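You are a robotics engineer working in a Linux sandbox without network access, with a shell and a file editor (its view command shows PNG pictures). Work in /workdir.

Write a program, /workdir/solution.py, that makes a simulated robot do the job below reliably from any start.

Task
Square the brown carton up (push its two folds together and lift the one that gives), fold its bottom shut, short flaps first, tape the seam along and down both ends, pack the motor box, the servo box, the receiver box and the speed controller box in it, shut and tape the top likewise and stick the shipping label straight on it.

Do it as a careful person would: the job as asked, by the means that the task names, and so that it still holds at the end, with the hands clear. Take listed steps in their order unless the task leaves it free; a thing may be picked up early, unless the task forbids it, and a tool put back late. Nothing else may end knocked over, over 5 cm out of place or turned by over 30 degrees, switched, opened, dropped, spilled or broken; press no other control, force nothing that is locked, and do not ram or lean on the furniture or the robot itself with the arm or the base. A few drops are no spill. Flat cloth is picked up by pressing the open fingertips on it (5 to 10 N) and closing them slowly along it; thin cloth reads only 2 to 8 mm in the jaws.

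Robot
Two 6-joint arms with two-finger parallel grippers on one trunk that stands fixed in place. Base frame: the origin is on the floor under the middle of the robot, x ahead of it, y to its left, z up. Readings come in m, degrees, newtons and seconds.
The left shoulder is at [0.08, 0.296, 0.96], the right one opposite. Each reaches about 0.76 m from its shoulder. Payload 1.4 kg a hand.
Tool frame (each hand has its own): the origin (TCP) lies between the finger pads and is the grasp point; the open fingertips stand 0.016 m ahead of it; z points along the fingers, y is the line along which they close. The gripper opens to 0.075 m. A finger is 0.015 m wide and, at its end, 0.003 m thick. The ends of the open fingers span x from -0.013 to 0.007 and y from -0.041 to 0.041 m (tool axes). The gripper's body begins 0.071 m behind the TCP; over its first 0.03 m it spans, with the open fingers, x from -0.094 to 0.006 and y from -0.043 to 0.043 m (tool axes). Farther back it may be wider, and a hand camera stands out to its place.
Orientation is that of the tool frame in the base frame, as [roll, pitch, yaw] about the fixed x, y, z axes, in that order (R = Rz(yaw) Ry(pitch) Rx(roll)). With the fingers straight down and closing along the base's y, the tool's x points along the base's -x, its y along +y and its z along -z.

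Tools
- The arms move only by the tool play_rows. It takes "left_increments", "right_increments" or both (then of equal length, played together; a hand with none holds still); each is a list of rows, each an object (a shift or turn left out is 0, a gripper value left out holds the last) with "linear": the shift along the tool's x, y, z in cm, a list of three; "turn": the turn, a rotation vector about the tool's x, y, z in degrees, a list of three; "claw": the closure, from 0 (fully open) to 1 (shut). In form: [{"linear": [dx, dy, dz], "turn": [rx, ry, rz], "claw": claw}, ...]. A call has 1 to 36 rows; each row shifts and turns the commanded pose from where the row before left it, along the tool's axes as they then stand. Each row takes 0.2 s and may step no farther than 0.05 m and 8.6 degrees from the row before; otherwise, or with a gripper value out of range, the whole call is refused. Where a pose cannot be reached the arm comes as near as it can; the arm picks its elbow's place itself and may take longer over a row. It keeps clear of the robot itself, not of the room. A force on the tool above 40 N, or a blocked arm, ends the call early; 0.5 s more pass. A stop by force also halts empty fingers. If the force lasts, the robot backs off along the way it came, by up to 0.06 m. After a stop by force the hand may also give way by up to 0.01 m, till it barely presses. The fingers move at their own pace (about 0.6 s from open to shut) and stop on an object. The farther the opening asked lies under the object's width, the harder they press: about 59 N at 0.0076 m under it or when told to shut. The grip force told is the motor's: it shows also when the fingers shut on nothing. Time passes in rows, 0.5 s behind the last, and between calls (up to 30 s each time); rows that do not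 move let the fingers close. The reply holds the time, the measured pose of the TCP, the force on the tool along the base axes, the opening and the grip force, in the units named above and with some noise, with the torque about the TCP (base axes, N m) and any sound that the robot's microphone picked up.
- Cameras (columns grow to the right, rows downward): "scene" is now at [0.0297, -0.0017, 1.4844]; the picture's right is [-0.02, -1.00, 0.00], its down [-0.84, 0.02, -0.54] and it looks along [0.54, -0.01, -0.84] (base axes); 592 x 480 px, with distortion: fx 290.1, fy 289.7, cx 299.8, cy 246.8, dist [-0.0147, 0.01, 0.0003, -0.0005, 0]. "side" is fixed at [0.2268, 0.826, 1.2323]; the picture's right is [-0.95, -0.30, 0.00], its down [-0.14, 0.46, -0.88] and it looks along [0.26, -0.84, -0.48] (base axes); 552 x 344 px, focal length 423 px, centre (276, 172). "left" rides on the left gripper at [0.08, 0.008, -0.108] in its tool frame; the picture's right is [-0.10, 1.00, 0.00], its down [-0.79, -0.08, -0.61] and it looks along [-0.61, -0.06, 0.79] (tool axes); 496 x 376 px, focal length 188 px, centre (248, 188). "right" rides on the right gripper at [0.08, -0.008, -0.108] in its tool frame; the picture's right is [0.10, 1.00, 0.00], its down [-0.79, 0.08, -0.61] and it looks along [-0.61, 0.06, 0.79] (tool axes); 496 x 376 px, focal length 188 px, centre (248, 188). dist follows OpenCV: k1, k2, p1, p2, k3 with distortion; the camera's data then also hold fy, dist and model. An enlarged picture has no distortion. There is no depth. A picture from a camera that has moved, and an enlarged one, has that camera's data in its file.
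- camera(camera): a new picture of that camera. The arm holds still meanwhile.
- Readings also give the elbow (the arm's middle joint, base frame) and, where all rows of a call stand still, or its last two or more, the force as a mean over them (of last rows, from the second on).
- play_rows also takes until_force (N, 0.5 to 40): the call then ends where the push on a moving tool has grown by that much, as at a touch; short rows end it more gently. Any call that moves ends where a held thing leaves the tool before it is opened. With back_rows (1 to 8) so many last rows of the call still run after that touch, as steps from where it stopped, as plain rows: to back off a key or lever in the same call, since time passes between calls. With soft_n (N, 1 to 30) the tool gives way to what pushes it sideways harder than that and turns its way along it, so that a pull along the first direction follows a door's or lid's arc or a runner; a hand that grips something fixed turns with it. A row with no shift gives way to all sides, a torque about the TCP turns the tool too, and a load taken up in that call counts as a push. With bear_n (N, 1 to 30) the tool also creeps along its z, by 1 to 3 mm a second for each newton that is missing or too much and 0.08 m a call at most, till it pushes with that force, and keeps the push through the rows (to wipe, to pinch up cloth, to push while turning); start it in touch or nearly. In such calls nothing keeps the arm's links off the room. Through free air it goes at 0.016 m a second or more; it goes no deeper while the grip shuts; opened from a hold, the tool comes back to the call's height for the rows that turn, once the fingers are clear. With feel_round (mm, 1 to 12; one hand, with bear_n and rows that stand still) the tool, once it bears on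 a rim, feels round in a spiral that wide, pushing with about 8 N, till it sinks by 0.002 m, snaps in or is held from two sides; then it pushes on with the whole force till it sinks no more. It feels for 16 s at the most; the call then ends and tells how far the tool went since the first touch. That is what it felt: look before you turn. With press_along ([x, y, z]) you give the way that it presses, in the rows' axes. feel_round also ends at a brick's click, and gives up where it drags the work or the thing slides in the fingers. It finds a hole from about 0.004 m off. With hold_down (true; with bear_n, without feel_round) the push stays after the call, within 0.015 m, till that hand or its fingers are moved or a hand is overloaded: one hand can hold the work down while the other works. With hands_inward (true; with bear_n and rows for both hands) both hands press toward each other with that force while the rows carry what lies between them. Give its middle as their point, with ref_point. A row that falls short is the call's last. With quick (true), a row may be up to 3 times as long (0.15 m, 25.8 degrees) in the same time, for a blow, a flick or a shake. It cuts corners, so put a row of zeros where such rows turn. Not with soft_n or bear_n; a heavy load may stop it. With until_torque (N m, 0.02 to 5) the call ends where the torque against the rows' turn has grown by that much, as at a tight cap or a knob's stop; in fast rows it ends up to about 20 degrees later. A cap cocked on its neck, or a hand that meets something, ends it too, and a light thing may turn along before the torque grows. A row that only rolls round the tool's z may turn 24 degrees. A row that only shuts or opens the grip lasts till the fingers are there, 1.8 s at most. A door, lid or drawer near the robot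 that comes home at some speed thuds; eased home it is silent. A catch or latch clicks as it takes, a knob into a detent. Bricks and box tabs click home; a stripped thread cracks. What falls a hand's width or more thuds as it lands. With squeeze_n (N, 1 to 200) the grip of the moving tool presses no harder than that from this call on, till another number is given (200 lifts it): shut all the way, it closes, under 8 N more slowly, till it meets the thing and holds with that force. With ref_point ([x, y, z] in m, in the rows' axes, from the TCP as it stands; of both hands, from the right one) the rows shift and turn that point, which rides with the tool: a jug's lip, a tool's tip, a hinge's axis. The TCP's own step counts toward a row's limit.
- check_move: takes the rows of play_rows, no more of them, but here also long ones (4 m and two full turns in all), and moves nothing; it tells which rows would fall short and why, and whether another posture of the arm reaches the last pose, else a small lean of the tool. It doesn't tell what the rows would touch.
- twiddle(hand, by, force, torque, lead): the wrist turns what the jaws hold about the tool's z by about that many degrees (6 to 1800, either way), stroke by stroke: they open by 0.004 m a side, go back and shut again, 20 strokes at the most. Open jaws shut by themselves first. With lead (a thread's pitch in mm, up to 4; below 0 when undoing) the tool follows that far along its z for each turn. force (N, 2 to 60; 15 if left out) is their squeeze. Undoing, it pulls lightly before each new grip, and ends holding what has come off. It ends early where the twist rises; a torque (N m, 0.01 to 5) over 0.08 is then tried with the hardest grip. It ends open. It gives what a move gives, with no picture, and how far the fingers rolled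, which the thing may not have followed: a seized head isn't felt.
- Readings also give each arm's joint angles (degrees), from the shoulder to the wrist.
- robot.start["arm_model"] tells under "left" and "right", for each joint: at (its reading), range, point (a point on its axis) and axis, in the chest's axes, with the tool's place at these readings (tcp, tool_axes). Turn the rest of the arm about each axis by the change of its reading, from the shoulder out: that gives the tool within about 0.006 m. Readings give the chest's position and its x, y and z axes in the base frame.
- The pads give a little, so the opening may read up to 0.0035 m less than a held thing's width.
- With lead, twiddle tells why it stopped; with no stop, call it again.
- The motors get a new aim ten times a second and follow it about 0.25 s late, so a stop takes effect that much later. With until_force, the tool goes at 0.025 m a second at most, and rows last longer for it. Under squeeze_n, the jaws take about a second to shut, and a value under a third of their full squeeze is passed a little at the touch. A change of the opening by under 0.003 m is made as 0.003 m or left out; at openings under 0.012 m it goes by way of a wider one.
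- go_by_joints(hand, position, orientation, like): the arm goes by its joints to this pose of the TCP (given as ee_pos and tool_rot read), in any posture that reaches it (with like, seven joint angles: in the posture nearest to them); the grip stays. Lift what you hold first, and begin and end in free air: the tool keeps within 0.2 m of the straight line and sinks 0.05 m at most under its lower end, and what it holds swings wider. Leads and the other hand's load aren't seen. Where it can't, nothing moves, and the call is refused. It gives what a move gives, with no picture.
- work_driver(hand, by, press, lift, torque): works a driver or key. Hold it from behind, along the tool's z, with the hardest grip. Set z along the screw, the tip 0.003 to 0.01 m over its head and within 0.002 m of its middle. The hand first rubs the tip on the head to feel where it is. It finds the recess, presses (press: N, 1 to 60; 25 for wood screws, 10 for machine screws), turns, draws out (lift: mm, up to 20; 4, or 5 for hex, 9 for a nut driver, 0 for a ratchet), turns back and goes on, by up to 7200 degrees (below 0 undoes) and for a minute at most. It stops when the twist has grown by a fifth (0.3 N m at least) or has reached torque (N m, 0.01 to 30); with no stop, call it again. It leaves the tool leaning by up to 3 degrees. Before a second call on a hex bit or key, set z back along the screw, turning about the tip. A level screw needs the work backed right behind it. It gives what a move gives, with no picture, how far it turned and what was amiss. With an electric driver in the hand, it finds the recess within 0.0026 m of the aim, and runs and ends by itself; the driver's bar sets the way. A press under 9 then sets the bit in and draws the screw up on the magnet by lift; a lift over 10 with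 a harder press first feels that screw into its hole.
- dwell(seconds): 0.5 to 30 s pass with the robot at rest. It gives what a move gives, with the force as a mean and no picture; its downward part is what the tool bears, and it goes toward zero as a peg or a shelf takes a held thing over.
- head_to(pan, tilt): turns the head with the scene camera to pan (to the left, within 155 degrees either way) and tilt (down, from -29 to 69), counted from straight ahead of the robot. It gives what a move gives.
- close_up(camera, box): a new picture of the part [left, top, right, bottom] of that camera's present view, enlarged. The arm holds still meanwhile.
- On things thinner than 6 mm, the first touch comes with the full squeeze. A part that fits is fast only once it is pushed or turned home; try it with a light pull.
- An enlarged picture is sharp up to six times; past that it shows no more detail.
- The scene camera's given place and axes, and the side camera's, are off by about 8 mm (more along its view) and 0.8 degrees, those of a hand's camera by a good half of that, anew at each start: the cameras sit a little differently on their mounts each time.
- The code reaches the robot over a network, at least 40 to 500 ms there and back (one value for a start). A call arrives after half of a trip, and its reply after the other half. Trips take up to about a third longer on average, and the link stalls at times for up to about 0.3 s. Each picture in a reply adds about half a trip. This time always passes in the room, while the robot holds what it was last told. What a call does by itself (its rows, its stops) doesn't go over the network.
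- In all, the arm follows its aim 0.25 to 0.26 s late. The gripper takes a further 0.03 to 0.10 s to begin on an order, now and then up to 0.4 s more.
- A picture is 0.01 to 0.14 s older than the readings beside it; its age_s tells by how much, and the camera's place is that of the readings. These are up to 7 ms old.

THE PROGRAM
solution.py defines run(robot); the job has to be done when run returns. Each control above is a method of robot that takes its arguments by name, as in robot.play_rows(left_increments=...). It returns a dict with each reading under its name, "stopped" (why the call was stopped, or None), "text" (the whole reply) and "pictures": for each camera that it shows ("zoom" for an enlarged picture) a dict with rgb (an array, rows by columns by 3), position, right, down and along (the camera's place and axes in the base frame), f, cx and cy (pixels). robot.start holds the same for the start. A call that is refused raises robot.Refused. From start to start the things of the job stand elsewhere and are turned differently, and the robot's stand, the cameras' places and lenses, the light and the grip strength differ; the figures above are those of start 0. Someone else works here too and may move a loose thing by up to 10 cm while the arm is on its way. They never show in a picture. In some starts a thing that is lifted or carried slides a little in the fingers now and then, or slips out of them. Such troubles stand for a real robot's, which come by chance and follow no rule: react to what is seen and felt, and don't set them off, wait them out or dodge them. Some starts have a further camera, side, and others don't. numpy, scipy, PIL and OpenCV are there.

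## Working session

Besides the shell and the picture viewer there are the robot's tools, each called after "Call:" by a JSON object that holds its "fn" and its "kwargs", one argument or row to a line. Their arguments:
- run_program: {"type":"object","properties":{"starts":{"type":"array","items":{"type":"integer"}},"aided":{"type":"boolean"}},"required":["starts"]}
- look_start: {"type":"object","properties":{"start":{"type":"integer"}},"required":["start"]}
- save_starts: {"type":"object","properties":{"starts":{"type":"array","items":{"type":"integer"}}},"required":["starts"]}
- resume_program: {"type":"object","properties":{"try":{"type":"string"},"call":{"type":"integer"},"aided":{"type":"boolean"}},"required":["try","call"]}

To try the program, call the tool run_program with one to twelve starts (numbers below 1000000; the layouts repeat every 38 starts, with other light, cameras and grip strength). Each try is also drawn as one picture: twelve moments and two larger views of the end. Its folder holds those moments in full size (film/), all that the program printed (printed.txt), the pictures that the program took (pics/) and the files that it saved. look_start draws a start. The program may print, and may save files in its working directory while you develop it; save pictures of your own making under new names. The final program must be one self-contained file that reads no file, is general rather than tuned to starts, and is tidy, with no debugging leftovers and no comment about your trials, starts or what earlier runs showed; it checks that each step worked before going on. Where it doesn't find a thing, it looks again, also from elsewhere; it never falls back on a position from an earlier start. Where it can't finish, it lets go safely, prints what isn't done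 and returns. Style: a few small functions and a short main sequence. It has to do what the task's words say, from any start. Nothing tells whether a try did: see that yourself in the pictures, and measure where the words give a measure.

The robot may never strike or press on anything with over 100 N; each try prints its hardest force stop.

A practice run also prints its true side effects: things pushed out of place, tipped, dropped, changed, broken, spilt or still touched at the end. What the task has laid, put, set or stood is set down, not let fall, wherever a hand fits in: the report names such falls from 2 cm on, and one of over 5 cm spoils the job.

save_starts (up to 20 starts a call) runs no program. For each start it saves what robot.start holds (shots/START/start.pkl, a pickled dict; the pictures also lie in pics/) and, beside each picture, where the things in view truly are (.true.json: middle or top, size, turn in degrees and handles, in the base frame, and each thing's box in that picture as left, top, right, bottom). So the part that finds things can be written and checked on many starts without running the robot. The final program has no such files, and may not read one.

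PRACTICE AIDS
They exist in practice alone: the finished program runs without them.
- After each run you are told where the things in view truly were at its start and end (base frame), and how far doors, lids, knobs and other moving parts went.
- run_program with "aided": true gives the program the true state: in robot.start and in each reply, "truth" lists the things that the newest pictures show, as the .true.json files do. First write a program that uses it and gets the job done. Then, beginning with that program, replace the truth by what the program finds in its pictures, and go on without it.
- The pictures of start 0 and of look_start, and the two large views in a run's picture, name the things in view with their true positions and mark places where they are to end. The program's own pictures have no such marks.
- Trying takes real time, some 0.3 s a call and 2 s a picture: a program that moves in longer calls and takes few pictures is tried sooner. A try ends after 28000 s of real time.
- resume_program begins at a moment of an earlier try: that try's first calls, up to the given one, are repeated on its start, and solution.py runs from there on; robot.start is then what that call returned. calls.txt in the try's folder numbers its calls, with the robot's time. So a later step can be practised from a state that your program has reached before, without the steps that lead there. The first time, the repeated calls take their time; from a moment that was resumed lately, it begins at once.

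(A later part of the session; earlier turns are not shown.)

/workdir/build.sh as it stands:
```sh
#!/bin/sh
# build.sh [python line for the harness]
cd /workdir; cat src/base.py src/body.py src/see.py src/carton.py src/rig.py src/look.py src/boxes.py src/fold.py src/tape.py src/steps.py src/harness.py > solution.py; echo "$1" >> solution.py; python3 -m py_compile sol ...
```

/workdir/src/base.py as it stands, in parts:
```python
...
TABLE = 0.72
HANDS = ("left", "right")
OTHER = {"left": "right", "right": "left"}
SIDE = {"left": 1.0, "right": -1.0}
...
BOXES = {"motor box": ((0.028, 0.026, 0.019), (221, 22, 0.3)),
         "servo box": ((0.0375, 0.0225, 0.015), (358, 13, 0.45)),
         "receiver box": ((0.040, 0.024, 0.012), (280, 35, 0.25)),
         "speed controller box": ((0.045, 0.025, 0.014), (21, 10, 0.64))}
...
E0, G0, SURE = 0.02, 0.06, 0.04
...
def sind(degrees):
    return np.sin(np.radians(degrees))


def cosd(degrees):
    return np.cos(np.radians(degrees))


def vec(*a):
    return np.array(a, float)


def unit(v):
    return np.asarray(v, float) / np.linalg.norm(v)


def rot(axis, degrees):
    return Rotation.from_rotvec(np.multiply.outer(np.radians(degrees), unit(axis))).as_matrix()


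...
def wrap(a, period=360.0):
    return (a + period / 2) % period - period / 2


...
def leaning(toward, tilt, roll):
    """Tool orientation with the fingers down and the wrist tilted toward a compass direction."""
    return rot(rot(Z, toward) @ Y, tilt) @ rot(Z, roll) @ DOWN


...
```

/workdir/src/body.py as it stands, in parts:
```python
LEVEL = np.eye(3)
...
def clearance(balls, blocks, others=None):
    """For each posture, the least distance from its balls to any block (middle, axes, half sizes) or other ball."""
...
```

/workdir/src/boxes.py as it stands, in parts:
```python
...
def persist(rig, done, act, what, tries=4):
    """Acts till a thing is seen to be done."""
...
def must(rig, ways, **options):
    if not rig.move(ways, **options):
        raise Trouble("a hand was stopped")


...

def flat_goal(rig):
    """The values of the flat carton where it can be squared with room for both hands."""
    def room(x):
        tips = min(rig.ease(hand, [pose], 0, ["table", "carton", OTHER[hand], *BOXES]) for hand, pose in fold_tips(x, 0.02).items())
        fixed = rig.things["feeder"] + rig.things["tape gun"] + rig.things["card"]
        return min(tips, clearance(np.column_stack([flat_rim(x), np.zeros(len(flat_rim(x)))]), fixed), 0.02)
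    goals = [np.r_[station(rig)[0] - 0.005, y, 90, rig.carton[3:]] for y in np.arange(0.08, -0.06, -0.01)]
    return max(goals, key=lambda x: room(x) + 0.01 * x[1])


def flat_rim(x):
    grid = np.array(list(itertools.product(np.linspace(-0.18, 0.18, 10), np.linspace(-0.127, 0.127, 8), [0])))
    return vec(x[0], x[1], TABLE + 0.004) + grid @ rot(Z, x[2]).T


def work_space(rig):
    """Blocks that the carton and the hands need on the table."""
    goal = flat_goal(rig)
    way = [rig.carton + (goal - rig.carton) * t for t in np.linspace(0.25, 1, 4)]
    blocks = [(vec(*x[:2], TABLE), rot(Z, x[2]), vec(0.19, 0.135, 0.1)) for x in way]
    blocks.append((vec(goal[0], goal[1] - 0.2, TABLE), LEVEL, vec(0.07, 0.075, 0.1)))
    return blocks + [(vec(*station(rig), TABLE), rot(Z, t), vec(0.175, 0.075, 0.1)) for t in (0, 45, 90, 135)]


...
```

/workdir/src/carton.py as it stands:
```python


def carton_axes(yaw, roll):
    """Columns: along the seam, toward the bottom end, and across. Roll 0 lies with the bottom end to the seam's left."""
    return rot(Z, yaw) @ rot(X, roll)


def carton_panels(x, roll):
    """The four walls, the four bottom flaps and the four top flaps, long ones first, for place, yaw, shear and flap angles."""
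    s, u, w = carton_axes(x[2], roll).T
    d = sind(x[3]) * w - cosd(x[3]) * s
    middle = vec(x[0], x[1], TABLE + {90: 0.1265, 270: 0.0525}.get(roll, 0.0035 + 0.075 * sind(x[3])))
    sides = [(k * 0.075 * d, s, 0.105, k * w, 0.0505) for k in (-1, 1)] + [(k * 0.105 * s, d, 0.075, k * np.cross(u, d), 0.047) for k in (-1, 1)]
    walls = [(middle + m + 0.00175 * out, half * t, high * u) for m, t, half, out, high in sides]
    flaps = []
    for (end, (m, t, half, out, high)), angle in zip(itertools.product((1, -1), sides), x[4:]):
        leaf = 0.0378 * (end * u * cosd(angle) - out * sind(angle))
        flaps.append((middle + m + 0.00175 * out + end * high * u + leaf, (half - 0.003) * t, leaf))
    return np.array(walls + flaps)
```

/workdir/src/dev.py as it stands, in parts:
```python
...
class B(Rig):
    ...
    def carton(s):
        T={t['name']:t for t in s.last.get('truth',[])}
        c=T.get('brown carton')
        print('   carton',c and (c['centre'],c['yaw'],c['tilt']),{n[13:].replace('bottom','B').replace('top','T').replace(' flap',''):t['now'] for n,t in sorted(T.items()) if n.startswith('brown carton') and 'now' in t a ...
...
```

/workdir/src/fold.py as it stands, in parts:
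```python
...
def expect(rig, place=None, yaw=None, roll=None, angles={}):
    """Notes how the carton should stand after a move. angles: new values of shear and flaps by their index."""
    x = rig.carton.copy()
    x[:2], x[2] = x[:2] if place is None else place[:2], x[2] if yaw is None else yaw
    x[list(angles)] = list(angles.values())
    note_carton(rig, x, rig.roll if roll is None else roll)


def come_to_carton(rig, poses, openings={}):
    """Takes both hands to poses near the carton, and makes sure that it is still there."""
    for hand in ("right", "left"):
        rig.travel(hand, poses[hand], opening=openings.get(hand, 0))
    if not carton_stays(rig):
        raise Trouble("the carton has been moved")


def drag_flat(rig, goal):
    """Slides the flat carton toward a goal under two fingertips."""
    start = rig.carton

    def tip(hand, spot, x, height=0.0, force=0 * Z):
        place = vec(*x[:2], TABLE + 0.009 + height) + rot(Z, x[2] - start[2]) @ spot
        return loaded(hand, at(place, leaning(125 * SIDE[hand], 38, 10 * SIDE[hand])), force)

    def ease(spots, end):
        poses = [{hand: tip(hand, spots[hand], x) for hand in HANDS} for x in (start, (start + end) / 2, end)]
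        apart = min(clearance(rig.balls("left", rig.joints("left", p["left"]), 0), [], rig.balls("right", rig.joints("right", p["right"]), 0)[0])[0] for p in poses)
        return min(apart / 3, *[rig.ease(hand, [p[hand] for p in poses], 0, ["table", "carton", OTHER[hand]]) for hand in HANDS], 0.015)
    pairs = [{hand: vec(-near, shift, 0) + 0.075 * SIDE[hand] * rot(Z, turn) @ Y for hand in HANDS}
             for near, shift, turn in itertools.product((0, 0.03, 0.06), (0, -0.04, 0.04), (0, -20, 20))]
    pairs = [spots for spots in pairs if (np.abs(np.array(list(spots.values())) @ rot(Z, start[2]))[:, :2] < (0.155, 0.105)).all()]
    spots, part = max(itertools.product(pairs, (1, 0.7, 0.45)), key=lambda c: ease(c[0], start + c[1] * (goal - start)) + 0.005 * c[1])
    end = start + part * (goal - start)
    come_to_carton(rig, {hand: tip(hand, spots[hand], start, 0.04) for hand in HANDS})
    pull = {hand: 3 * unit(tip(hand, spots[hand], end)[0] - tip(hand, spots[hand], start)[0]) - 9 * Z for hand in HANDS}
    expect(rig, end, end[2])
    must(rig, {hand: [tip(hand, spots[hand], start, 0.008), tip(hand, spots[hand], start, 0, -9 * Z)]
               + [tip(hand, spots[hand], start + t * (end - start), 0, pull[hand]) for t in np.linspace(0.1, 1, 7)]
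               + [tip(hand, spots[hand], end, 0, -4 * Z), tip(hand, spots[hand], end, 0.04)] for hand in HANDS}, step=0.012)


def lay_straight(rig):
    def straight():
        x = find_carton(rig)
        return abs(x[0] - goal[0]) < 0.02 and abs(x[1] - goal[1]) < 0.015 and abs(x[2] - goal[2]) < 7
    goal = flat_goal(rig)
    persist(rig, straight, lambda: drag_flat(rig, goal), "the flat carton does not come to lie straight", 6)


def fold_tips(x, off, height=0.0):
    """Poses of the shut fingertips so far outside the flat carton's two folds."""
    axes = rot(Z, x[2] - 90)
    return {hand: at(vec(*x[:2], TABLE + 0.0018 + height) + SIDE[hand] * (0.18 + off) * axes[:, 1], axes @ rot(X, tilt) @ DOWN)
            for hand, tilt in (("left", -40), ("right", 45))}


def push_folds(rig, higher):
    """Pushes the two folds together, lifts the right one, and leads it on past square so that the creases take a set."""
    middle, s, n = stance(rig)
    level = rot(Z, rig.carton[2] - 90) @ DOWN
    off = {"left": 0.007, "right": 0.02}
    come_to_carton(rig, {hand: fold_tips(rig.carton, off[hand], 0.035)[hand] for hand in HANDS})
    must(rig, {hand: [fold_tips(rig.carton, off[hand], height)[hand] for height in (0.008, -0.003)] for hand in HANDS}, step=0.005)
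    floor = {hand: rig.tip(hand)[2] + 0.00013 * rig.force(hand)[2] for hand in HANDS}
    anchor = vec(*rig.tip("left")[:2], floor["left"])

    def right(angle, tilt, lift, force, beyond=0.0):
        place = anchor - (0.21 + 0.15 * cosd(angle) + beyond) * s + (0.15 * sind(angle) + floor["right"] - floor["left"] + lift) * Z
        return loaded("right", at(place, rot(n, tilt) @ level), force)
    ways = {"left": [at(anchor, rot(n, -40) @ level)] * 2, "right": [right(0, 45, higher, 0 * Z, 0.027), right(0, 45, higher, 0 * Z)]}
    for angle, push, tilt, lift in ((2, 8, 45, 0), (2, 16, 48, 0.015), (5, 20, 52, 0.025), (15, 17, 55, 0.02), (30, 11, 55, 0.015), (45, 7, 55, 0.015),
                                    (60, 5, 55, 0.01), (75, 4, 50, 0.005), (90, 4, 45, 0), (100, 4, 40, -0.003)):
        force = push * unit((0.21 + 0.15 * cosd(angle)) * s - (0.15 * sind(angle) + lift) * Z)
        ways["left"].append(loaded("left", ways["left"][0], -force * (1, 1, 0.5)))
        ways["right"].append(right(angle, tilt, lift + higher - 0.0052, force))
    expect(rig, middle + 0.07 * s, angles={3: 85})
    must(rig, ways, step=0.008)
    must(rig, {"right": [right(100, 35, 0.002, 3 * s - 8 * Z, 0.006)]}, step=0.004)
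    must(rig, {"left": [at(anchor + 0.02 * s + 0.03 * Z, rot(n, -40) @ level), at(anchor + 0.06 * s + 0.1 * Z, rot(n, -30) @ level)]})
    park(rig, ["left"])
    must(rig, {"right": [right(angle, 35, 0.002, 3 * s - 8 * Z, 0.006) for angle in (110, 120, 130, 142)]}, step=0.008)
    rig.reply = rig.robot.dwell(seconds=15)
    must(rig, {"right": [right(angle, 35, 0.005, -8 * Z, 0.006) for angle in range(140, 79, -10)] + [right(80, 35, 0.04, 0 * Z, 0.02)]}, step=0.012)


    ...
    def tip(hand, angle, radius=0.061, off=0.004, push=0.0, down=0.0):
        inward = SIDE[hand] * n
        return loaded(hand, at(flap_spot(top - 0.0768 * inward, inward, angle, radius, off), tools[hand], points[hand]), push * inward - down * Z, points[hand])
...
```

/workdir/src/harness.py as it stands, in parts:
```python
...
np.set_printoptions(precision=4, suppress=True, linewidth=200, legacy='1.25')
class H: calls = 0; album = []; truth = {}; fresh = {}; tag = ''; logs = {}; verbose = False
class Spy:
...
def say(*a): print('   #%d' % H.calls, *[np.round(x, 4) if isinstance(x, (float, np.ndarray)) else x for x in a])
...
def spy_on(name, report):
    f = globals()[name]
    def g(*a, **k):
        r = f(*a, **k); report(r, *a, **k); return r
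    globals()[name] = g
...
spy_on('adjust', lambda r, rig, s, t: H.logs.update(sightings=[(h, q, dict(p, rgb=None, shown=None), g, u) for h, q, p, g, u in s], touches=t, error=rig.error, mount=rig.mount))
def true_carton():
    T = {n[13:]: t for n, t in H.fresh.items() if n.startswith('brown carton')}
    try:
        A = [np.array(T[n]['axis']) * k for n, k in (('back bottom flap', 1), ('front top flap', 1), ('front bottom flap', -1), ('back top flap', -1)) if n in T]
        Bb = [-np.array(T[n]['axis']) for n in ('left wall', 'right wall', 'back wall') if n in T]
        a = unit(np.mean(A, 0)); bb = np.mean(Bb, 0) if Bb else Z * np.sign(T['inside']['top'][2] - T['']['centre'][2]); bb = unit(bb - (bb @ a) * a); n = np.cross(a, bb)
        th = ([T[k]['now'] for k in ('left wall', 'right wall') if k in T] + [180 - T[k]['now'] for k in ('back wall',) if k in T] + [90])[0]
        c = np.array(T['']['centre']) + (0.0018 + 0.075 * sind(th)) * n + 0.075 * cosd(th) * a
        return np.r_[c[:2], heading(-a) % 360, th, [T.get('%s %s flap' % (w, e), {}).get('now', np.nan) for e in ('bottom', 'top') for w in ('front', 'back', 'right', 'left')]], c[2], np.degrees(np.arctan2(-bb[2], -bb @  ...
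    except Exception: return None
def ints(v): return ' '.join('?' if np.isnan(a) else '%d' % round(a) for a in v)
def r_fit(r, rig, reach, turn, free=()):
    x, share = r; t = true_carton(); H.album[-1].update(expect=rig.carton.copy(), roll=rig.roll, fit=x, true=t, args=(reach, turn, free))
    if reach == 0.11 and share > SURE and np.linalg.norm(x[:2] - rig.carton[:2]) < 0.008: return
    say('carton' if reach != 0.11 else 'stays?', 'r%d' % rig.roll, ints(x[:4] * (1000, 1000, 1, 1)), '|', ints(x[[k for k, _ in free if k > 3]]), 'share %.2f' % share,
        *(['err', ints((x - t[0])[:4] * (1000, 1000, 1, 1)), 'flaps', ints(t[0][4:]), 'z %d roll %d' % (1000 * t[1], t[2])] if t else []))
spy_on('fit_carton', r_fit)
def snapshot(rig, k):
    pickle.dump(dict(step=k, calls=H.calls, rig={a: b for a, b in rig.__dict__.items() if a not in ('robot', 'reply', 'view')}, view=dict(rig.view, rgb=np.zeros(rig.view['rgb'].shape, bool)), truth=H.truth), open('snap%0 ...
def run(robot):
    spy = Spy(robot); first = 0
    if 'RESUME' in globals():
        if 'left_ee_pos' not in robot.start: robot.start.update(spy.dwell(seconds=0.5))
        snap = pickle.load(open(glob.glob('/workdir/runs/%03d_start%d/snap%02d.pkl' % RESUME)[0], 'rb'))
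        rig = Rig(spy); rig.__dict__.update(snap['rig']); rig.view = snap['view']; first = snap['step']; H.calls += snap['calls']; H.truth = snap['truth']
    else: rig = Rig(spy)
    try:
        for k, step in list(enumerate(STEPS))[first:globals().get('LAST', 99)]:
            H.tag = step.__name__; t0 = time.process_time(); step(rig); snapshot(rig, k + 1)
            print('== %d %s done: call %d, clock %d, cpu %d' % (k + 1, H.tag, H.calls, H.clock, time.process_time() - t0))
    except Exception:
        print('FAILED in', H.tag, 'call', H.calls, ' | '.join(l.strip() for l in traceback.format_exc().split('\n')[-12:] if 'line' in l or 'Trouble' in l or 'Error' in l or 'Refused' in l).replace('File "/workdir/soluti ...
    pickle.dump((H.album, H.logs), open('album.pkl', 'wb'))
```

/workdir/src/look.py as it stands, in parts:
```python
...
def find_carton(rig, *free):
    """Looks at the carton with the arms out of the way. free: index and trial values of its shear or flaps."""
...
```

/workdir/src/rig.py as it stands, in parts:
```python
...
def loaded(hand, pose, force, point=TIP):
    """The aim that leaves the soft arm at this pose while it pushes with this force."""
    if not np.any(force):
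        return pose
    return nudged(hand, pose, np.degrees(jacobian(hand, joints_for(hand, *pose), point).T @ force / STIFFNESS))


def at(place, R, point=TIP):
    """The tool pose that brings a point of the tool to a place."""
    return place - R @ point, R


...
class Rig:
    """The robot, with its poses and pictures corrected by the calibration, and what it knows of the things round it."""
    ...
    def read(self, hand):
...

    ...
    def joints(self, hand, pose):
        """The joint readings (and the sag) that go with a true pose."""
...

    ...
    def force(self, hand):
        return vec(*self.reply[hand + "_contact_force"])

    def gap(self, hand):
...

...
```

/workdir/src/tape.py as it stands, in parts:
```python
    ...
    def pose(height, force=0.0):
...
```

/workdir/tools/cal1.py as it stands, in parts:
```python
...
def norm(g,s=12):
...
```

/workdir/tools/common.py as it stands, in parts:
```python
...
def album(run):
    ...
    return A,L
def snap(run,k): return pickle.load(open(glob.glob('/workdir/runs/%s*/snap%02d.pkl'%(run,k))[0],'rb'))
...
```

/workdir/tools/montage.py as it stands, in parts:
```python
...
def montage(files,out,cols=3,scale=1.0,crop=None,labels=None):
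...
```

Call:
{"fn": "run_program", "kwargs": {
  "starts": [15,22,0],
  "aided": true
}}

```text
start 15: the program ran to its end; ended at 484 s after 231 calls; force stops 6, the hardest at 47 N; side effects: none; picture: runs/078_start15/film.png
truly, at the start (base frame, m): brown carton middle [0.373, 0.127, 0.722], turned -94.0 degrees; motor box middle [0.569, -0.27, 0.739], turned -101.0 degrees; brown carton inside top [0.328, 0.13, 0.798], turned -94.0 degrees; servo box middle [0.447, -0.374, 0.735], turned 75.0 degrees; receiver box middle [0.429, -0.224, 0.732], turned 34.0 degrees; speed controller box middle [0.54, -0.132, 0.734], turned -75.0 degrees; shipping label middle [0.555, 0.377, 0.795], turned -91.0 degrees; brown carton left wall middle [0.375, 0.157, 0.728], turned to 2.0 degrees (shut 90.0, open 0.0); brown carton left bottom flap middle [0.29, 0.162, 0.728], turned to 0.0 degrees (shut 90.0, open 0.0); brown carton front bottom flap middle [0.284, 0.133, 0.722], turned to 0.0 degrees (shut 90.0, open 0.0); brown carton left top flap middle [0.46, 0.152, 0.728], turned to 0.0 degrees (shut 90.0, open 0.0); brown carton front top flap middle [0.462, 0.122, 0.722], turned to 0.0 degrees (shut 90.0, open 0.0); brown carton back wall middle [0.364, -0.022, 0.731], turned to 178.0 degrees (shut 90.0, open 0.0); brown carton back bottom flap middle [0.275, -0.017, 0.731], turned to 0.0 degrees (shut 90.0, open 0.0); brown carton back top flap middle [0.452, -0.028, 0.731], turned to 0.0 degrees (shut 90.0, open 0.0); brown carton right wall middle [0.362, -0.053, 0.724], turned to 2.0 degrees (shut 90.0, open 0.0)
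truly, at the end (base frame, m): brown carton middle [0.385, 0.104, 0.722], turned -93.0 degrees; motor box middle [0.569, -0.27, 0.739], turned -101.0 degrees; brown carton inside top [0.34, 0.106, 0.798], turned -93.0 degrees; servo box middle [0.447, -0.374, 0.735], turned 75.0 degrees; receiver box middle [0.369, -0.347, 0.732], turned -67.0 degrees; speed controller box middle [0.291, -0.355, 0.734], turned -73.0 degrees; shipping label middle [0.555, 0.377, 0.795], turned -91.0 degrees; hexacopter third motor middle [0.462, -0.719, 1.048], turned to -0.0 degrees (shut 0.0, open 360.0)
truly, parts that move: brown carton left wall turns from 90 (shut) to 0 (open) degrees: 2 at the start, 2 to 2 on the way, 2 at the end; brown carton left bottom flap turns from 90 (shut) to 0 (open) degrees: 0 at the start, 0 to 0 on the way, 0 at the end; brown carton front bottom flap turns from 90 (shut) to 0 (open) degrees: 0 at the start, 0 to 0.2 on the way, 0.2 at the end; brown carton left top flap turns from 90 (shut) to 0 (open) degrees: 0 at the start, 0 to 0 on the way, 0 at the end; brown carton front top flap turns from 90 (shut) to 0 (open) degrees: 0 at the start, 0 to 0.1 on the way, 0.1 at the end; brown carton back wall turns from 90 (shut) to 0 (open) degrees: 178 at the start, 178 to 178 on the way, 178 at the end; brown carton back bottom flap turns from 90 (shut) to 0 (open) degrees: 0 at the start, 0 to 0 on the way, 0 at the end; brown carton back top flap turns from 90 (shut) to 0 (open) degrees: 0 at the start, 0 to 0 on the way, 0 at the end
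== 1 calibrate done: call 124, clock 235, cpu 30
   #144 note receiver box [ 0.366 -0.34   0.732] [ -63. -116.    0.] 79
   #165 note speed controller box [ 0.291 -0.355  0.734] [-249. -223.    0.] 2
== 2 clear_table done: call 170, clock 312, cpu 6
  return _methods._mean(a, axis=axis, dtype=dtype,
  ret = ret.dtype.type(ret / rcount)
   #171 carton r0 368 52 86 2 |  share 0.14
   #175 lay_straight stopped in row 11 (left hand): the force on the tool passed its limit at 40 N (the readings are from after the stop); the commande
once more, since a hand was stopped
   #181 carton r0 374 43 87 2 |  share 0.14
   #185 lay_straight stopped in row 10 (left hand): the force on the tool passed its limit at 46 N (the readings are from after the stop); the commande
once more, since a hand was stopped
   #191 carton r0 375 42 87 2 |  share 0.14
   #195 lay_straight stopped in row 9 (left hand): the force on the tool passed its limit at 46 N (the readings are from after the stop); the commanded
once more, since a hand was stopped
   #201 carton r0 375 39 86 2 |  share 0.13
   #205 lay_straight stopped in row 10 (left hand): the force on the tool passed its limit at 43 N (the readings are from after the stop); the commande
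once more, since a hand was stopped
   #211 carton r0 378 34 87 2 |  share 0.12
   #215 lay_straight stopped in row 10 (left hand): the force on the tool passed its limit at 46 N (the readings are from after the stop); the commande
once more, since a hand was stopped
   #221 carton r0 379 31 87 2 |  share 0.13
   #225 lay_straight stopped in row 10 (left hand): the force on the tool passed its limit at 47 N (the readings are from after the stop); the commande
once more, since a hand was stopped
   #231 carton r0 381 28 87 2 |  share 0.12
FAILED in lay_straight call 231 File "solution.py", line 1577, in run | File "solution.py", line 1066, in lay_straight | File "solution.py", line 861, in persist | raise Trouble(what) | <run_path>.Trouble: the flat carton does not come to lie straight

start 22: the program ran to its end; ended at 397 s after 175 calls; force stops 0; side effects: none; picture: runs/078_start22/film.png
truly, at the start (base frame, m): motor box middle [0.41, -0.378, 0.739], turned 68.0 degrees; brown carton inside top [0.457, 0.159, 0.798], turned -98.0 degrees; servo box middle [0.549, -0.306, 0.735], turned 40.0 degrees; receiver box middle [0.392, -0.283, 0.732], turned -147.0 degrees; speed controller box middle [0.395, -0.175, 0.734], turned -170.0 degrees; shipping label middle [0.639, 0.317, 0.795], turned -92.0 degrees; brown carton right bottom flap middle [0.392, -0.014, 0.724], turned to -0.0 degrees (shut 90.0, open 0.0); brown carton back bottom flap middle [0.392, 0.017, 0.731], turned to 0.0 degrees (shut 90.0, open 0.0); brown carton right wall middle [0.476, -0.025, 0.724], turned to 2.0 degrees (shut 90.0, open 0.0); brown carton back wall middle [0.48, 0.005, 0.731], turned to 178.0 degrees (shut 90.0, open 0.0); brown carton right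 top flap middle [0.561, -0.037, 0.724], turned to -0.0 degrees (shut 90.0, open 0.0); brown carton back top flap middle [0.568, -0.007, 0.731], turned to 0.0 degrees (shut 90.0, open 0.0); brown carton front bottom flap middle [0.413, 0.165, 0.722], turned to 0.0 degrees (shut 90.0, open 0.0); brown carton left bottom flap middle [0.421, 0.195, 0.728], turned to 0.0 degrees (shut 90.0, open 0.0); red tape gun middle [0.571, 0.482, 0.749], turned 8.0 degrees; brown carton left wall middle [0.505, 0.183, 0.728], turned to 2.0 degrees (shut 90.0, open 0.0)
truly, at the end (base frame, m): brown carton middle [0.417, 0.17, 0.722], turned -91.0 degrees; motor box middle [0.41, -0.378, 0.739], turned 68.0 degrees; brown carton inside top [0.372, 0.171, 0.798], turned -91.0 degrees; servo box middle [0.549, -0.306, 0.735], turned 40.0 degrees; receiver box middle [0.392, -0.283, 0.732], turned -147.0 degrees; speed controller box middle [0.331, -0.414, 0.734], turned 98.0 degrees; shipping label middle [0.639, 0.317, 0.795], turned -92.0 degrees
truly, parts that move: brown carton right bottom flap turns from 90 (shut) to 0 (open) degrees: -0 at the start, -0 to -0 on the way, 0 at the end; brown carton back bottom flap turns from 90 (shut) to 0 (open) degrees: 0 at the start, 0 to 0 on the way, 0 at the end; brown carton right wall turns from 90 (shut) to 0 (open) degrees: 2 at the start, 2 to 2 on the way, 2 at the end; brown carton back wall turns from 90 (shut) to 0 (open) degrees: 178 at the start, 178 to 178 on the way, 178 at the end; brown carton right top flap turns from 90 (shut) to 0 (open) degrees: -0 at the start, -0 to -0 on the way, 0 at the end; brown carton back top flap turns from 90 (shut) to 0 (open) degrees: 0 at the start, 0 to 0 on the way, 0 at the end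; brown carton front bottom flap turns from 90 (shut) to 0 (open) degrees: 0 at the start, 0 to 0.1 on the way, 0.1 at the end; brown carton left bottom flap turns from 90 (shut) to 0 (open) degrees: 0 at the start, 0 to 0 on the way, 0 at the end
== 1 calibrate done: call 126, clock 243, cpu 30
   #128 note servo box [ 0.5445 -0.3018  0.735 ] [-4.  4.  0.] 1
   #132 note servo box [ 0.5445 -0.3018  0.735 ] [-4.  4.  0.] 0
   #146 note speed controller box [ 0.331 -0.414  0.734] [ -64. -239.    0.] 87
   #149 note servo box [ 0.5445 -0.3018  0.735 ] [-4.  4.  0.] 1
== 2 clear_table done: call 151, clock 294, cpu 3
  return _methods._mean(a, axis=axis, dtype=dtype,
  ret = ret.dtype.type(ret / rcount)
   #152 carton r0 489 79 82 2 |  share 0.12
   #159 carton r0 410 82 89 2 |  share 0.13
== 3 lay_straight done: call 159, clock 329, cpu 2
   #160 carton r0 412 82 88 4 |  share 0.14
   #174 carton r0 431 131 90 82 |  share 0.01
   #175 carton r0 332 48 89 84 |  share 0.03
FAILED in square_up call 175 File "solution.py", line 853, in persist | File "solution.py", line 1127, in <lambda> | File "solution.py", line 726, in find_carton | raise Trouble("the carton does not stand as it should") | <run_path>.Trouble: the carton does not stand as it should

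start 0: the program ran to its end; ended at 497 s after 221 calls; force stops 0; side effects: none; picture: runs/078_start0/film.png
truly, at the start (base frame, m): brown carton middle [0.41, 0.22, 0.722], turned -4.0 degrees; motor box middle [0.406, 0.032, 0.739], turned -177.0 degrees; brown carton inside top [0.407, 0.175, 0.798], turned -4.0 degrees; servo box middle [0.434, -0.137, 0.735], turned -73.0 degrees; receiver box middle [0.612, -0.155, 0.732], turned -17.0 degrees; speed controller box middle [0.387, -0.302, 0.734], turned 140.0 degrees; shipping label middle [0.557, 0.403, 0.795], turned -95.0 degrees; brown carton left wall middle [0.38, 0.222, 0.728], turned to 2.0 degrees (shut 90.0, open 0.0); brown carton left top flap middle [0.387, 0.307, 0.728], turned to 0.0 degrees (shut 90.0, open 0.0); brown carton left bottom flap middle [0.374, 0.137, 0.728], turned to 0.0 degrees (shut 90.0, open 0.0); hexacopter third motor middle [0.462, -0.669, 1.048], turned to -0.0 degrees (shut 0.0, open 360.0); brown carton front top flap middle [0.417, 0.308, 0.722], turned to 0.0 degrees (shut 90.0, open 0.0); brown carton front bottom flap middle [0.404, 0.131, 0.722], turned to 0.0 degrees (shut 90.0, open 0.0); brown carton back wall middle [0.56, 0.208, 0.731], turned to 178.0 degrees (shut 90.0, open 0.0); brown carton back top flap middle [0.567, 0.297, 0.731], turned to 0.0 degrees (shut 90.0, open 0.0); brown carton back bottom flap middle [0.553, 0.12, 0.731], turned to 0.0 degrees (shut 90.0, open 0.0)
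truly, at the end (base frame, m): brown carton middle [0.329, 0.021, 0.846], turned -80.0 degrees; motor box middle [0.338, -0.364, 0.739], turned 166.0 degrees; brown carton inside top [0.405, 0.034, 0.891], turned -80.0 degrees; servo box middle [0.424, -0.392, 0.735], turned 15.0 degrees; receiver box middle [0.612, -0.162, 0.732], turned -9.0 degrees; speed controller box middle [0.387, -0.302, 0.734], turned 140.0 degrees; shipping label middle [0.557, 0.403, 0.795], turned -95.0 degrees; hexacopter third motor middle [0.462, -0.669, 1.048], turned to -0.0 degrees (shut 0.0, open 360.0)
truly, parts that move: brown carton left wall turns from 90 (shut) to 0 (open) degrees: 2 at the start, 2 to 135 on the way, 87.4 at the end; brown carton left top flap turns from 90 (shut) to 0 (open) degrees: 0 at the start, 0 to 0.4 on the way, 0.2 at the end; brown carton left bottom flap turns from 90 (shut) to 0 (open) degrees: 0 at the start, 0 to 144 on the way, 87.3 at the end; hexacopter third motor turns from 0 (shut) to 360 (open) degrees: -0 at the start, -0 to -0 on the way, -0 at the end; brown carton front top flap turns from 90 (shut) to 0 (open) degrees: 0 at the start, 0 to 0.8 on the way, 0.4 at the end; brown carton front bottom flap turns from 90 (shut) to 0 (open) degrees: 0 at the start, -1.4 to 0.1 on the way, -1.4 at the end; brown carton back wall turns from 90 (shut) to 0 (open) degrees: 178 at the start, 45 to 178 on the way, 92.6 at the end; brown carton back top flap turns from 90 (shut) to 0 (open) degrees: 0 at the start, 0 to 0 on the way, 0 at the end
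== 1 calibrate done: call 123, clock 208, cpu 27
   #126 note receiver box [ 0.6059 -0.1561  0.732 ] [-6. -1.  0.] -1
   #130 note receiver box [ 0.6059 -0.1561  0.732 ] [-6. -1.  0.] -1
   #143 note motor box [ 0.332 -0.367  0.739] [ -74. -399.    0.] -17
   #147 note receiver box [ 0.6059 -0.1561  0.732 ] [-6. -1.  0.] -1
   #151 note receiver box [ 0.6059 -0.1561  0.732 ] [-6. -1.  0.] -1
   #164 note servo box [ 0.422 -0.397  0.735] [ -12. -260.    0.] 88
   #168 note receiver box [ 0.6059 -0.1561  0.732 ] [-6. -1.  0.] -1
== 2 clear_table done: call 169, clock 280, cpu 7
  return _methods._mean(a, axis=axis, dtype=dtype,
  ret = ret.dtype.type(ret / rcount)
   #170 carton r0 484 210 175 2 |  share 0.13
   #178 carton r0 402 13 97 2 |  share 0.14
   #185 carton r0 405 17 92 2 |  share 0.14
== 3 lay_straight done: call 185, clock 346, cpu 3
   #186 carton r0 405 17 92 2 |  share 0.14
   #200 carton r0 401 72 91 84 |  share 0.13
== 4 square_up done: call 200, clock 410, cpu 2
   #208 carton r90 404 28 94 84 |  share 0.11
== 5 stand_up done: call 208, clock 437, cpu 1
   #209 carton r90 404 28 95 84 | 0 0 share 0.11
   #221 carton r90 404 30 100 84 | 87 81 share 0.11
== 6 fold_short_flaps done: call 221, clock 497, cpu 3
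```

```bash
cd /workdir && python3 - <<'E'
exec(open('/workdir/tools/common.py').read())
A,L=album('078_start22')
for a in A[-3:]: print(a['call'],list(a['truth']))
print([t for n,t in A[-3]['truth'].items() if 'carton' in n][:2])
A0,_=album('078_start0')
montage([Image.fromarray(a['pic']['rgb']) for a in A[-4:-1]+A0[-5:-4]+A0[-3:-2]+A0[-1:]],'v/b.png',3,0.7)
E
sed -n 170,176p runs/078_start15/calls.txt | cut -c1-200; python3 - <<'E'
exec(open('/workdir/tools/common.py').read())
S=snap('078_start15',2)['rig']; print(S['error'],S['mount'])
E
```

```text
163 ['brown carton', 'motor box', 'brown carton inside', 'servo box', 'receiver box', 'speed controller box', 'shipping label', 'brown carton left wall', 'brown carton right wall', 'brown carton left top flap', 'brown carton left bottom flap', 'brown carton back wall', 'brown carton right bottom flap', 'brown carton right top flap', 'brown carton front top flap', 'brown carton front bottom flap']
174 ['brown carton', 'motor box', 'brown carton inside', 'servo box', 'receiver box', 'speed controller box', 'shipping label']
175 ['brown carton', 'motor box', 'brown carton inside', 'servo box', 'receiver box', 'speed controller box', 'shipping label']
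[{'name': 'brown carton', 'centre': [0.416, 0.156, 0.722], 'size': [0.21, 0.101, 0.004], 'yaw': -91.0, 'tilt': 0, 'foot_top_z': [0.72, 0.723]}, {'name': 'brown carton inside', 'top': [0.372, 0.157, 0.798], 'size': [0.198, 0.138], 'yaw': -91.0}]
170 315.4 s close_up
171 316.2 s close_up
172 322.1 s play_rows
173 326.3 s play_rows
174 326.7 s close_up
175 330.3 s play_rows
176 331.9 s play_rows
{'left': array([ 0.5395, -0.1358, -0.3134, -1.3542,  1.8481, -1.3619, -4.7279, -2.1878,  1.2116]), 'right': array([-0.0308, -0.2629, -0.2871, -1.0867,  0.2982,  1.2274, -3.9343, -0.617 ,  0.7509])} {'left': array([ 0.1469,  0.0385, -0.2266, -1.1972, -0.3607,  4.6195]), 'right': array([ 0.0555,  0.0592, -0.1653,  5.3005,  0.9472, -3.9909]), 'scene': array([-0.4368,  0.6335,  0.6247, 11.3606,  3.4311, -0.7578])}
```

View /workdir/v/b.png

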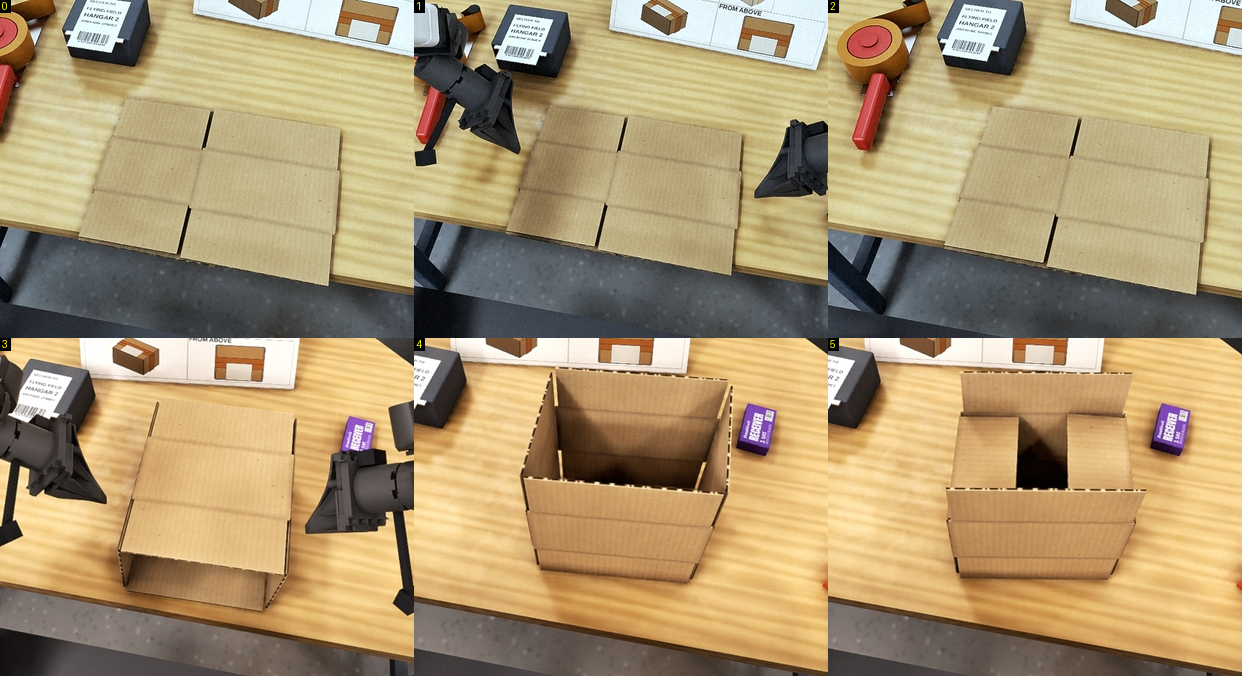

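```bash
cd /workdir && python3 - <<'E'
s=open('src/harness.py').read()
a=s.index('def true_carton'); b=s.index('def ints')
s=s[:a]+'''def true_carton(shear):
    T = {n[13:]: t for n, t in H.fresh.items() if n.startswith('brown carton')}
    if '' not in T: return None
    th = ([T[k]['now'] for k in ('left wall', 'right wall') if k in T] + [180 - T[k]['now'] for k in ('back wall',) if k in T] + [np.nan])[0]
    return T[''], th, [T.get('%s %s flap' % (w, e), {}).get('now', np.nan) for e in ('bottom', 'top') for w in ('front', 'back', 'right', 'left')]
'''+s[b:]
a=s.index('def r_fit'); b=s.index("spy_on('fit_carton'")
s=s[:a]+'''def r_fit(r, rig, reach, turn, free=()):
    x, share = r; t = true_carton(x[3]); H.album[-1].update(expect=rig.carton.copy(), roll=rig.roll, fit=x, true=t, args=(reach, turn, free))
    if reach == 0.11 and share > SURE and np.linalg.norm(x[:2] - rig.carton[:2]) < 0.008 and not H.verbose: return
    err = t and carton_panels(x, rig.roll)[0, 0] - t[0]['centre']
    say('carton' if reach != 0.11 else 'stays?', 'r%d' % rig.roll, ints(x[:4] * (1000, 1000, 1, 1)), '|', ints(x[[k for k, _ in free if k > 3]]), 's%.2f' % share,
        *(['err', ints(np.r_[1000 * err, wrap(x[2] - t[0]['yaw'], 180), x[3] - t[1]])] + (['flaps', ints(t[2])] if np.isfinite(t[2]).any() else []) if t else []))
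_move = Rig.move
def move(rig, ways, **k):
    if H.staged and len(ways) == 2 or H.staged == 2:
        for i in range(max(map(len, ways.values()))):
            ok = _move(rig, {h: [w[min(i, len(w) - 1)]] for h, w in ways.items()}, **k)
            say(i, *[x for h in ways for x in (h[0], ints(1000 * rig.tip(h) - (0, 0, 720)), 'F', ints(rig.force(h)))])
            if not ok: break
    else: ok = _move(rig, ways, **k)
    H.moves.append((H.calls, H.tag, {h: (ways[h][-1], rig.pose(h), rig.force(h), rig.gap(h)) for h in ways}))
    return ok
Rig.move = move
'''+s[b:]
s=s.replace("verbose = False","verbose = False; staged = 0; moves = []").replace("pickle.dump((H.album, H.logs)","pickle.dump((H.album, dict(H.logs, moves=H.moves))")
open('src/harness.py','w').write(s)
E
./build.sh "RESUME=(78,22,3); LAST=4; H.staged=1
def square_up(rig): find_carton(rig); say(rig.carton[:2]); push_folds(rig,0.0045)
STEPS[3]=square_up"
```

```text
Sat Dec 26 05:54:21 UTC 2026
```

Call:
{"fn": "resume_program", "kwargs": {
  "try": "runs/078_start22",
  "call": 159,
  "aided": true
}}

```text
start 22: the program ran to its end; ended at 399 s after 24 calls; force stops 0; side effects: none; picture: runs/079_start22/film.png
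truly, at the start (base frame, m): motor box middle [0.41, -0.378, 0.739], turned 68.0 degrees; brown carton inside top [0.457, 0.159, 0.798], turned -98.0 degrees; servo box middle [0.549, -0.306, 0.735], turned 40.0 degrees; receiver box middle [0.392, -0.283, 0.732], turned -147.0 degrees; speed controller box middle [0.395, -0.175, 0.734], turned -170.0 degrees; shipping label middle [0.639, 0.317, 0.795], turned -92.0 degrees; brown carton right bottom flap middle [0.392, -0.014, 0.724], turned to -0.0 degrees (shut 90.0, open 0.0); brown carton back bottom flap middle [0.392, 0.017, 0.731], turned to 0.0 degrees (shut 90.0, open 0.0); brown carton right wall middle [0.476, -0.025, 0.724], turned to 2.0 degrees (shut 90.0, open 0.0); brown carton back wall middle [0.48, 0.005, 0.731], turned to 178.0 degrees (shut 90.0, open 0.0); brown carton right top flap middle [0.561, -0.037, 0.724], turned to -0.0 degrees (shut 90.0, open 0.0); brown carton back top flap middle [0.568, -0.007, 0.731], turned to 0.0 degrees (shut 90.0, open 0.0); brown carton front bottom flap middle [0.413, 0.165, 0.722], turned to 0.0 degrees (shut 90.0, open 0.0); brown carton left bottom flap middle [0.421, 0.195, 0.728], turned to 0.0 degrees (shut 90.0, open 0.0); red tape gun middle [0.571, 0.482, 0.749], turned 8.0 degrees; brown carton left wall middle [0.505, 0.183, 0.728], turned to 2.0 degrees (shut 90.0, open 0.0)
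truly, at the end (base frame, m): brown carton middle [0.416, 0.172, 0.722], turned -92.0 degrees; motor box middle [0.41, -0.378, 0.739], turned 68.0 degrees; brown carton inside top [0.371, 0.173, 0.798], turned -92.0 degrees; servo box middle [0.549, -0.306, 0.735], turned 40.0 degrees; receiver box middle [0.392, -0.283, 0.732], turned -147.0 degrees; speed controller box middle [0.331, -0.414, 0.734], turned 98.0 degrees; shipping label middle [0.639, 0.317, 0.795], turned -92.0 degrees; brown carton back wall middle [0.412, 0.022, 0.731], turned to 178.0 degrees (shut 90.0, open 0.0); brown carton right wall middle [0.411, -0.008, 0.724], turned to 2.0 degrees (shut 90.0, open 0.0); brown carton back bottom flap middle [0.323, 0.025, 0.731], turned to 0.0 degrees (shut 90.0, open 0.0); brown carton back top flap middle [0.501, 0.02, 0.731], turned to 0.0 degrees (shut 90.0, open 0.0); brown carton right bottom flap middle [0.326, -0.006, 0.724], turned to -0.0 degrees (shut 90.0, open 0.0); brown carton right top flap middle [0.496, -0.01, 0.724], turned to -0.0 degrees (shut 90.0, open 0.0); brown carton front bottom flap middle [0.327, 0.174, 0.722], turned to 0.1 degrees (shut 90.0, open 0.0); brown carton front top flap middle [0.505, 0.17, 0.722], turned to 0.0 degrees (shut 90.0, open 0.0); brown carton left wall middle [0.417, 0.202, 0.728], turned to 2.0 degrees (shut 90.0, open 0.0)
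truly, parts that move: brown carton right bottom flap turns from 90 (shut) to 0 (open) degrees: -0 at the start, -0 to -0 on the way, -0 at the end; brown carton back bottom flap turns from 90 (shut) to 0 (open) degrees: 0 at the start, 0 to 0 on the way, 0 at the end; brown carton right wall turns from 90 (shut) to 0 (open) degrees: 2 at the start, 2 to 2 on the way, 2 at the end; brown carton back wall turns from 90 (shut) to 0 (open) degrees: 178 at the start, 178 to 178 on the way, 178 at the end; brown carton right top flap turns from 90 (shut) to 0 (open) degrees: -0 at the start, -0 to -0 on the way, -0 at the end; brown carton back top flap turns from 90 (shut) to 0 (open) degrees: 0 at the start, 0 to 0 on the way, 0 at the end; brown carton front bottom flap turns from 90 (shut) to 0 (open) degrees: 0 at the start, 0 to 0.1 on the way, 0.1 at the end; brown carton left bottom flap turns from 90 (shut) to 0 (open) degrees: 0 at the start, 0 to 0 on the way, 0 at the end
   #160 carton r0 413 82 89 2 |  s0.12 err -1 0 0 0 ?
   #160 [0.4129 0.0815]
   #164 0 l 418 271 12 F -2 -1 1 r 409 -120 12 F -2 0 2
   #165 1 l 417 271 1 F 0 0 1 r 408 -120 0 F -3 -1 3
   #166 0 l 418 274 2 F -1 -1 -1 r 408 -117 5 F 2 -1 -3
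   #167 1 l 418 274 2 F -2 0 0 r 409 -89 5 F -5 -1 4
   #168 2 l 417 268 7 F 0 6 2 r 410 -86 8 F 3 -6 1
   #169 3 l 412 243 26 F 3 2 -4 r 410 -70 38 F 2 0 -2
   #170 4 l 413 234 35 F 2 1 0 r 408 -70 56 F -2 0 1
   #171 5 l 413 239 30 F -2 -3 1 r 408 -70 70 F 3 0 -2
   #172 6 l 413 249 20 F 6 1 -3 r 409 -62 96 F -4 1 1
   #173 7 l 414 258 14 F 5 2 -2 r 411 -41 122 F -1 0 -2
   #174 8 l 415 262 12 F 3 1 -2 r 411 -12 140 F -3 0 0
   #175 9 l 415 264 9 F 2 1 -2 r 413 24 151 F -4 -2 0
   #176 10 l 415 265 9 F 1 -1 -2 r 413 63 150 F -4 -2 0
   #177 11 l 416 264 9 F 0 -1 -1 r 414 91 146 F -4 -2 -1
== 4 square_up done: call 183, clock 398, cpu 1
```

```bash
cd /workdir && python3 - <<'E'
s=open('src/boxes.py').read()
a=s.index('def flat_goal'); b=s.index('def flat_rim')
s=s[:a]+'''def squaring_room(rig, x, but=()):
    """The room that the flat carton, with a hand at each fold, has at a place."""
    tips = min(rig.ease(hand, [pose], 0, ["table", "carton", OTHER[hand], *but]) for hand, pose in fold_tips(x, 0.02).items())
    fixed = rig.things["feeder"] + rig.things["tape gun"] + rig.things["card"]
    return min(tips, clearance(np.column_stack([flat_rim(x), np.zeros(len(flat_rim(x)))]), fixed))


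def flat_goal(rig):
    """The values of the flat carton at the nearest place where it can be squared."""
    near = max(0.355, rig.edges[0] + 0.075)
    goals = [np.r_[x, y, 90, rig.carton[3:]] for x in np.arange(near, max(near, 0.42) + 0.001, 0.01) for y in np.arange(-0.04, 0.09, 0.01)]
    return max(goals, key=lambda x: min(squaring_room(rig, x, BOXES), 0.022) - 0.02 * np.linalg.norm(x[:2] - rig.carton[:2]))


'''+s[b:]
s=s.replace("vec(goal[0], goal[1] - 0.2, TABLE), LEVEL, vec(0.07, 0.075, 0.1)","vec(goal[0] + 0.02, goal[1] - 0.2, TABLE), LEVEL, vec(0.085, 0.085, 0.1)")
open('src/boxes.py','w').write(s)
s=open('src/fold.py').read()
a=s.index('def drag_flat'); b=s.index('def fold_tips')
s=s[:a]+'''def drag_flat(rig, goal):
    """Slides the flat carton toward a goal under two fingertips, as upright as the reach allows, lest they dig in."""
    start = rig.carton

    def tip(hand, part, height=0.0, force=0 * Z):
        x = start + part * (goal - start)
        place = vec(*x[:2], TABLE + 0.009 + height) + rot(Z, x[2] - start[2]) @ spots[hand]
        return loaded(hand, at(place, leaning(180 - splay * SIDE[hand], tilt, 0)), force)
    found = []
    for (splay, tilt), near, shift, turn in itertools.product(((0, 10), (0, 20), (20, 30), (45, 38)), (0, 0.03, 0.06), (0, -0.04, 0.04), (0, -20, 20)):
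        spots = {hand: vec(-near, shift, 0) + 0.085 * SIDE[hand] * rot(Z, turn) @ Y for hand in HANDS}
        if (np.abs(np.array(list(spots.values())) @ rot(Z, start[2]))[:, :2] < (0.16, 0.11)).all():
            room = 0.012
            for part in (0, 0.35, 0.7, 1):
                balls = [rig.balls(hand, rig.joints(hand, tip(hand, part)), 0) for hand in HANDS]
                room = min(room, clearance(balls[0], [], balls[1][0])[0] / 2, *[rig.ease(hand, [tip(hand, part)], 0, ["table", "carton", OTHER[hand]]) for hand in HANDS])
                found += [(room + 0.01 * part - tilt / 9000 - near / 90, spots, splay, tilt, part)] * (part > 0)
    _, spots, splay, tilt, part = max(found, key=lambda f: f[0])
    come_to_carton(rig, {hand: tip(hand, 0, 0.04) for hand in HANDS})
    pull = {hand: 3 * unit(tip(hand, part)[0] - tip(hand, 0)[0]) - 8 * Z for hand in HANDS}
    ways = {hand: [tip(hand, 0, 0.008), tip(hand, 0, 0, -8 * Z), *[tip(hand, t * part, 0, pull[hand]) for t in np.linspace(0.1, 1, 7)],
                   tip(hand, part, 0, -4 * Z), tip(hand, part, 0.04)] for hand in HANDS}
    end = start + part * (goal - start)
    expect(rig, end, end[2])
    must(rig, ways, step=0.012)


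def lay_straight(rig):
    def straight():
        x = find_carton(rig)
        return np.abs(x[:2] - goal[:2]).max() < 0.025 and abs(x[2] - 90) < 8 and squaring_room(rig, x) > 0.006
    goal = flat_goal(rig)
    persist(rig, straight, lambda: drag_flat(rig, goal), "the flat carton does not come to lie straight", 6)


'''+s[b:]
s=s.replace('''for height in (0.008, -0.003)] for hand in HANDS}, step=0.005)
    floor = {hand: rig.tip(hand)[2] + 0.00013 * rig.force(hand)[2] for hand in HANDS}
    anchor = vec(*rig.tip("left")[:2], floor["left"])
''','''for height in (0.008, -0.004)] for hand in HANDS}, step=0.005)
    floor = {hand: rig.tip(hand)[2] + 0.00013 * rig.force(hand)[2] for hand in HANDS}
    anchor = vec(*rig.tip("left")[:2], floor["left"])

    def left(force):
        return loaded("left", at(anchor, rot(n, -40) @ level), -force * unit(0.6 * s + Z))
''')
s=s.replace('''    ways = {"left": [at(anchor, rot(n, -40) @ level)] * 2, "right"''','''    ways = {"left": [left(8)] * 2, "right"''')
s=s.replace('''        force = push * unit((0.21 + 0.15 * cosd(angle)) * s - (0.15 * sind(angle) + lift) * Z)
        ways["left"].append(loaded("left", ways["left"][0], -force * (1, 1, 0.5)))
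        ways["right"].append(right(angle, tilt, lift + higher - 0.0052, force))
''','''        ways["left"].append(left(6 + 0.5 * push))
        ways["right"].append(right(angle, tilt, lift + higher - 0.0052, push * unit((0.21 + 0.15 * cosd(angle)) * s - (0.15 * sind(angle) + lift) * Z)))
''')
open('src/fold.py','w').write(s)
E
./build.sh "RESUME=(78,22,3); LAST=4; H.staged=1
def square_up(rig): find_carton(rig); say(rig.carton[:2]); push_folds(rig,0.0045);find_carton(rig, (3, np.arange(2, 110, 2)))
STEPS[3]=square_up"
```

```text
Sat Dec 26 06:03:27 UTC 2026
```

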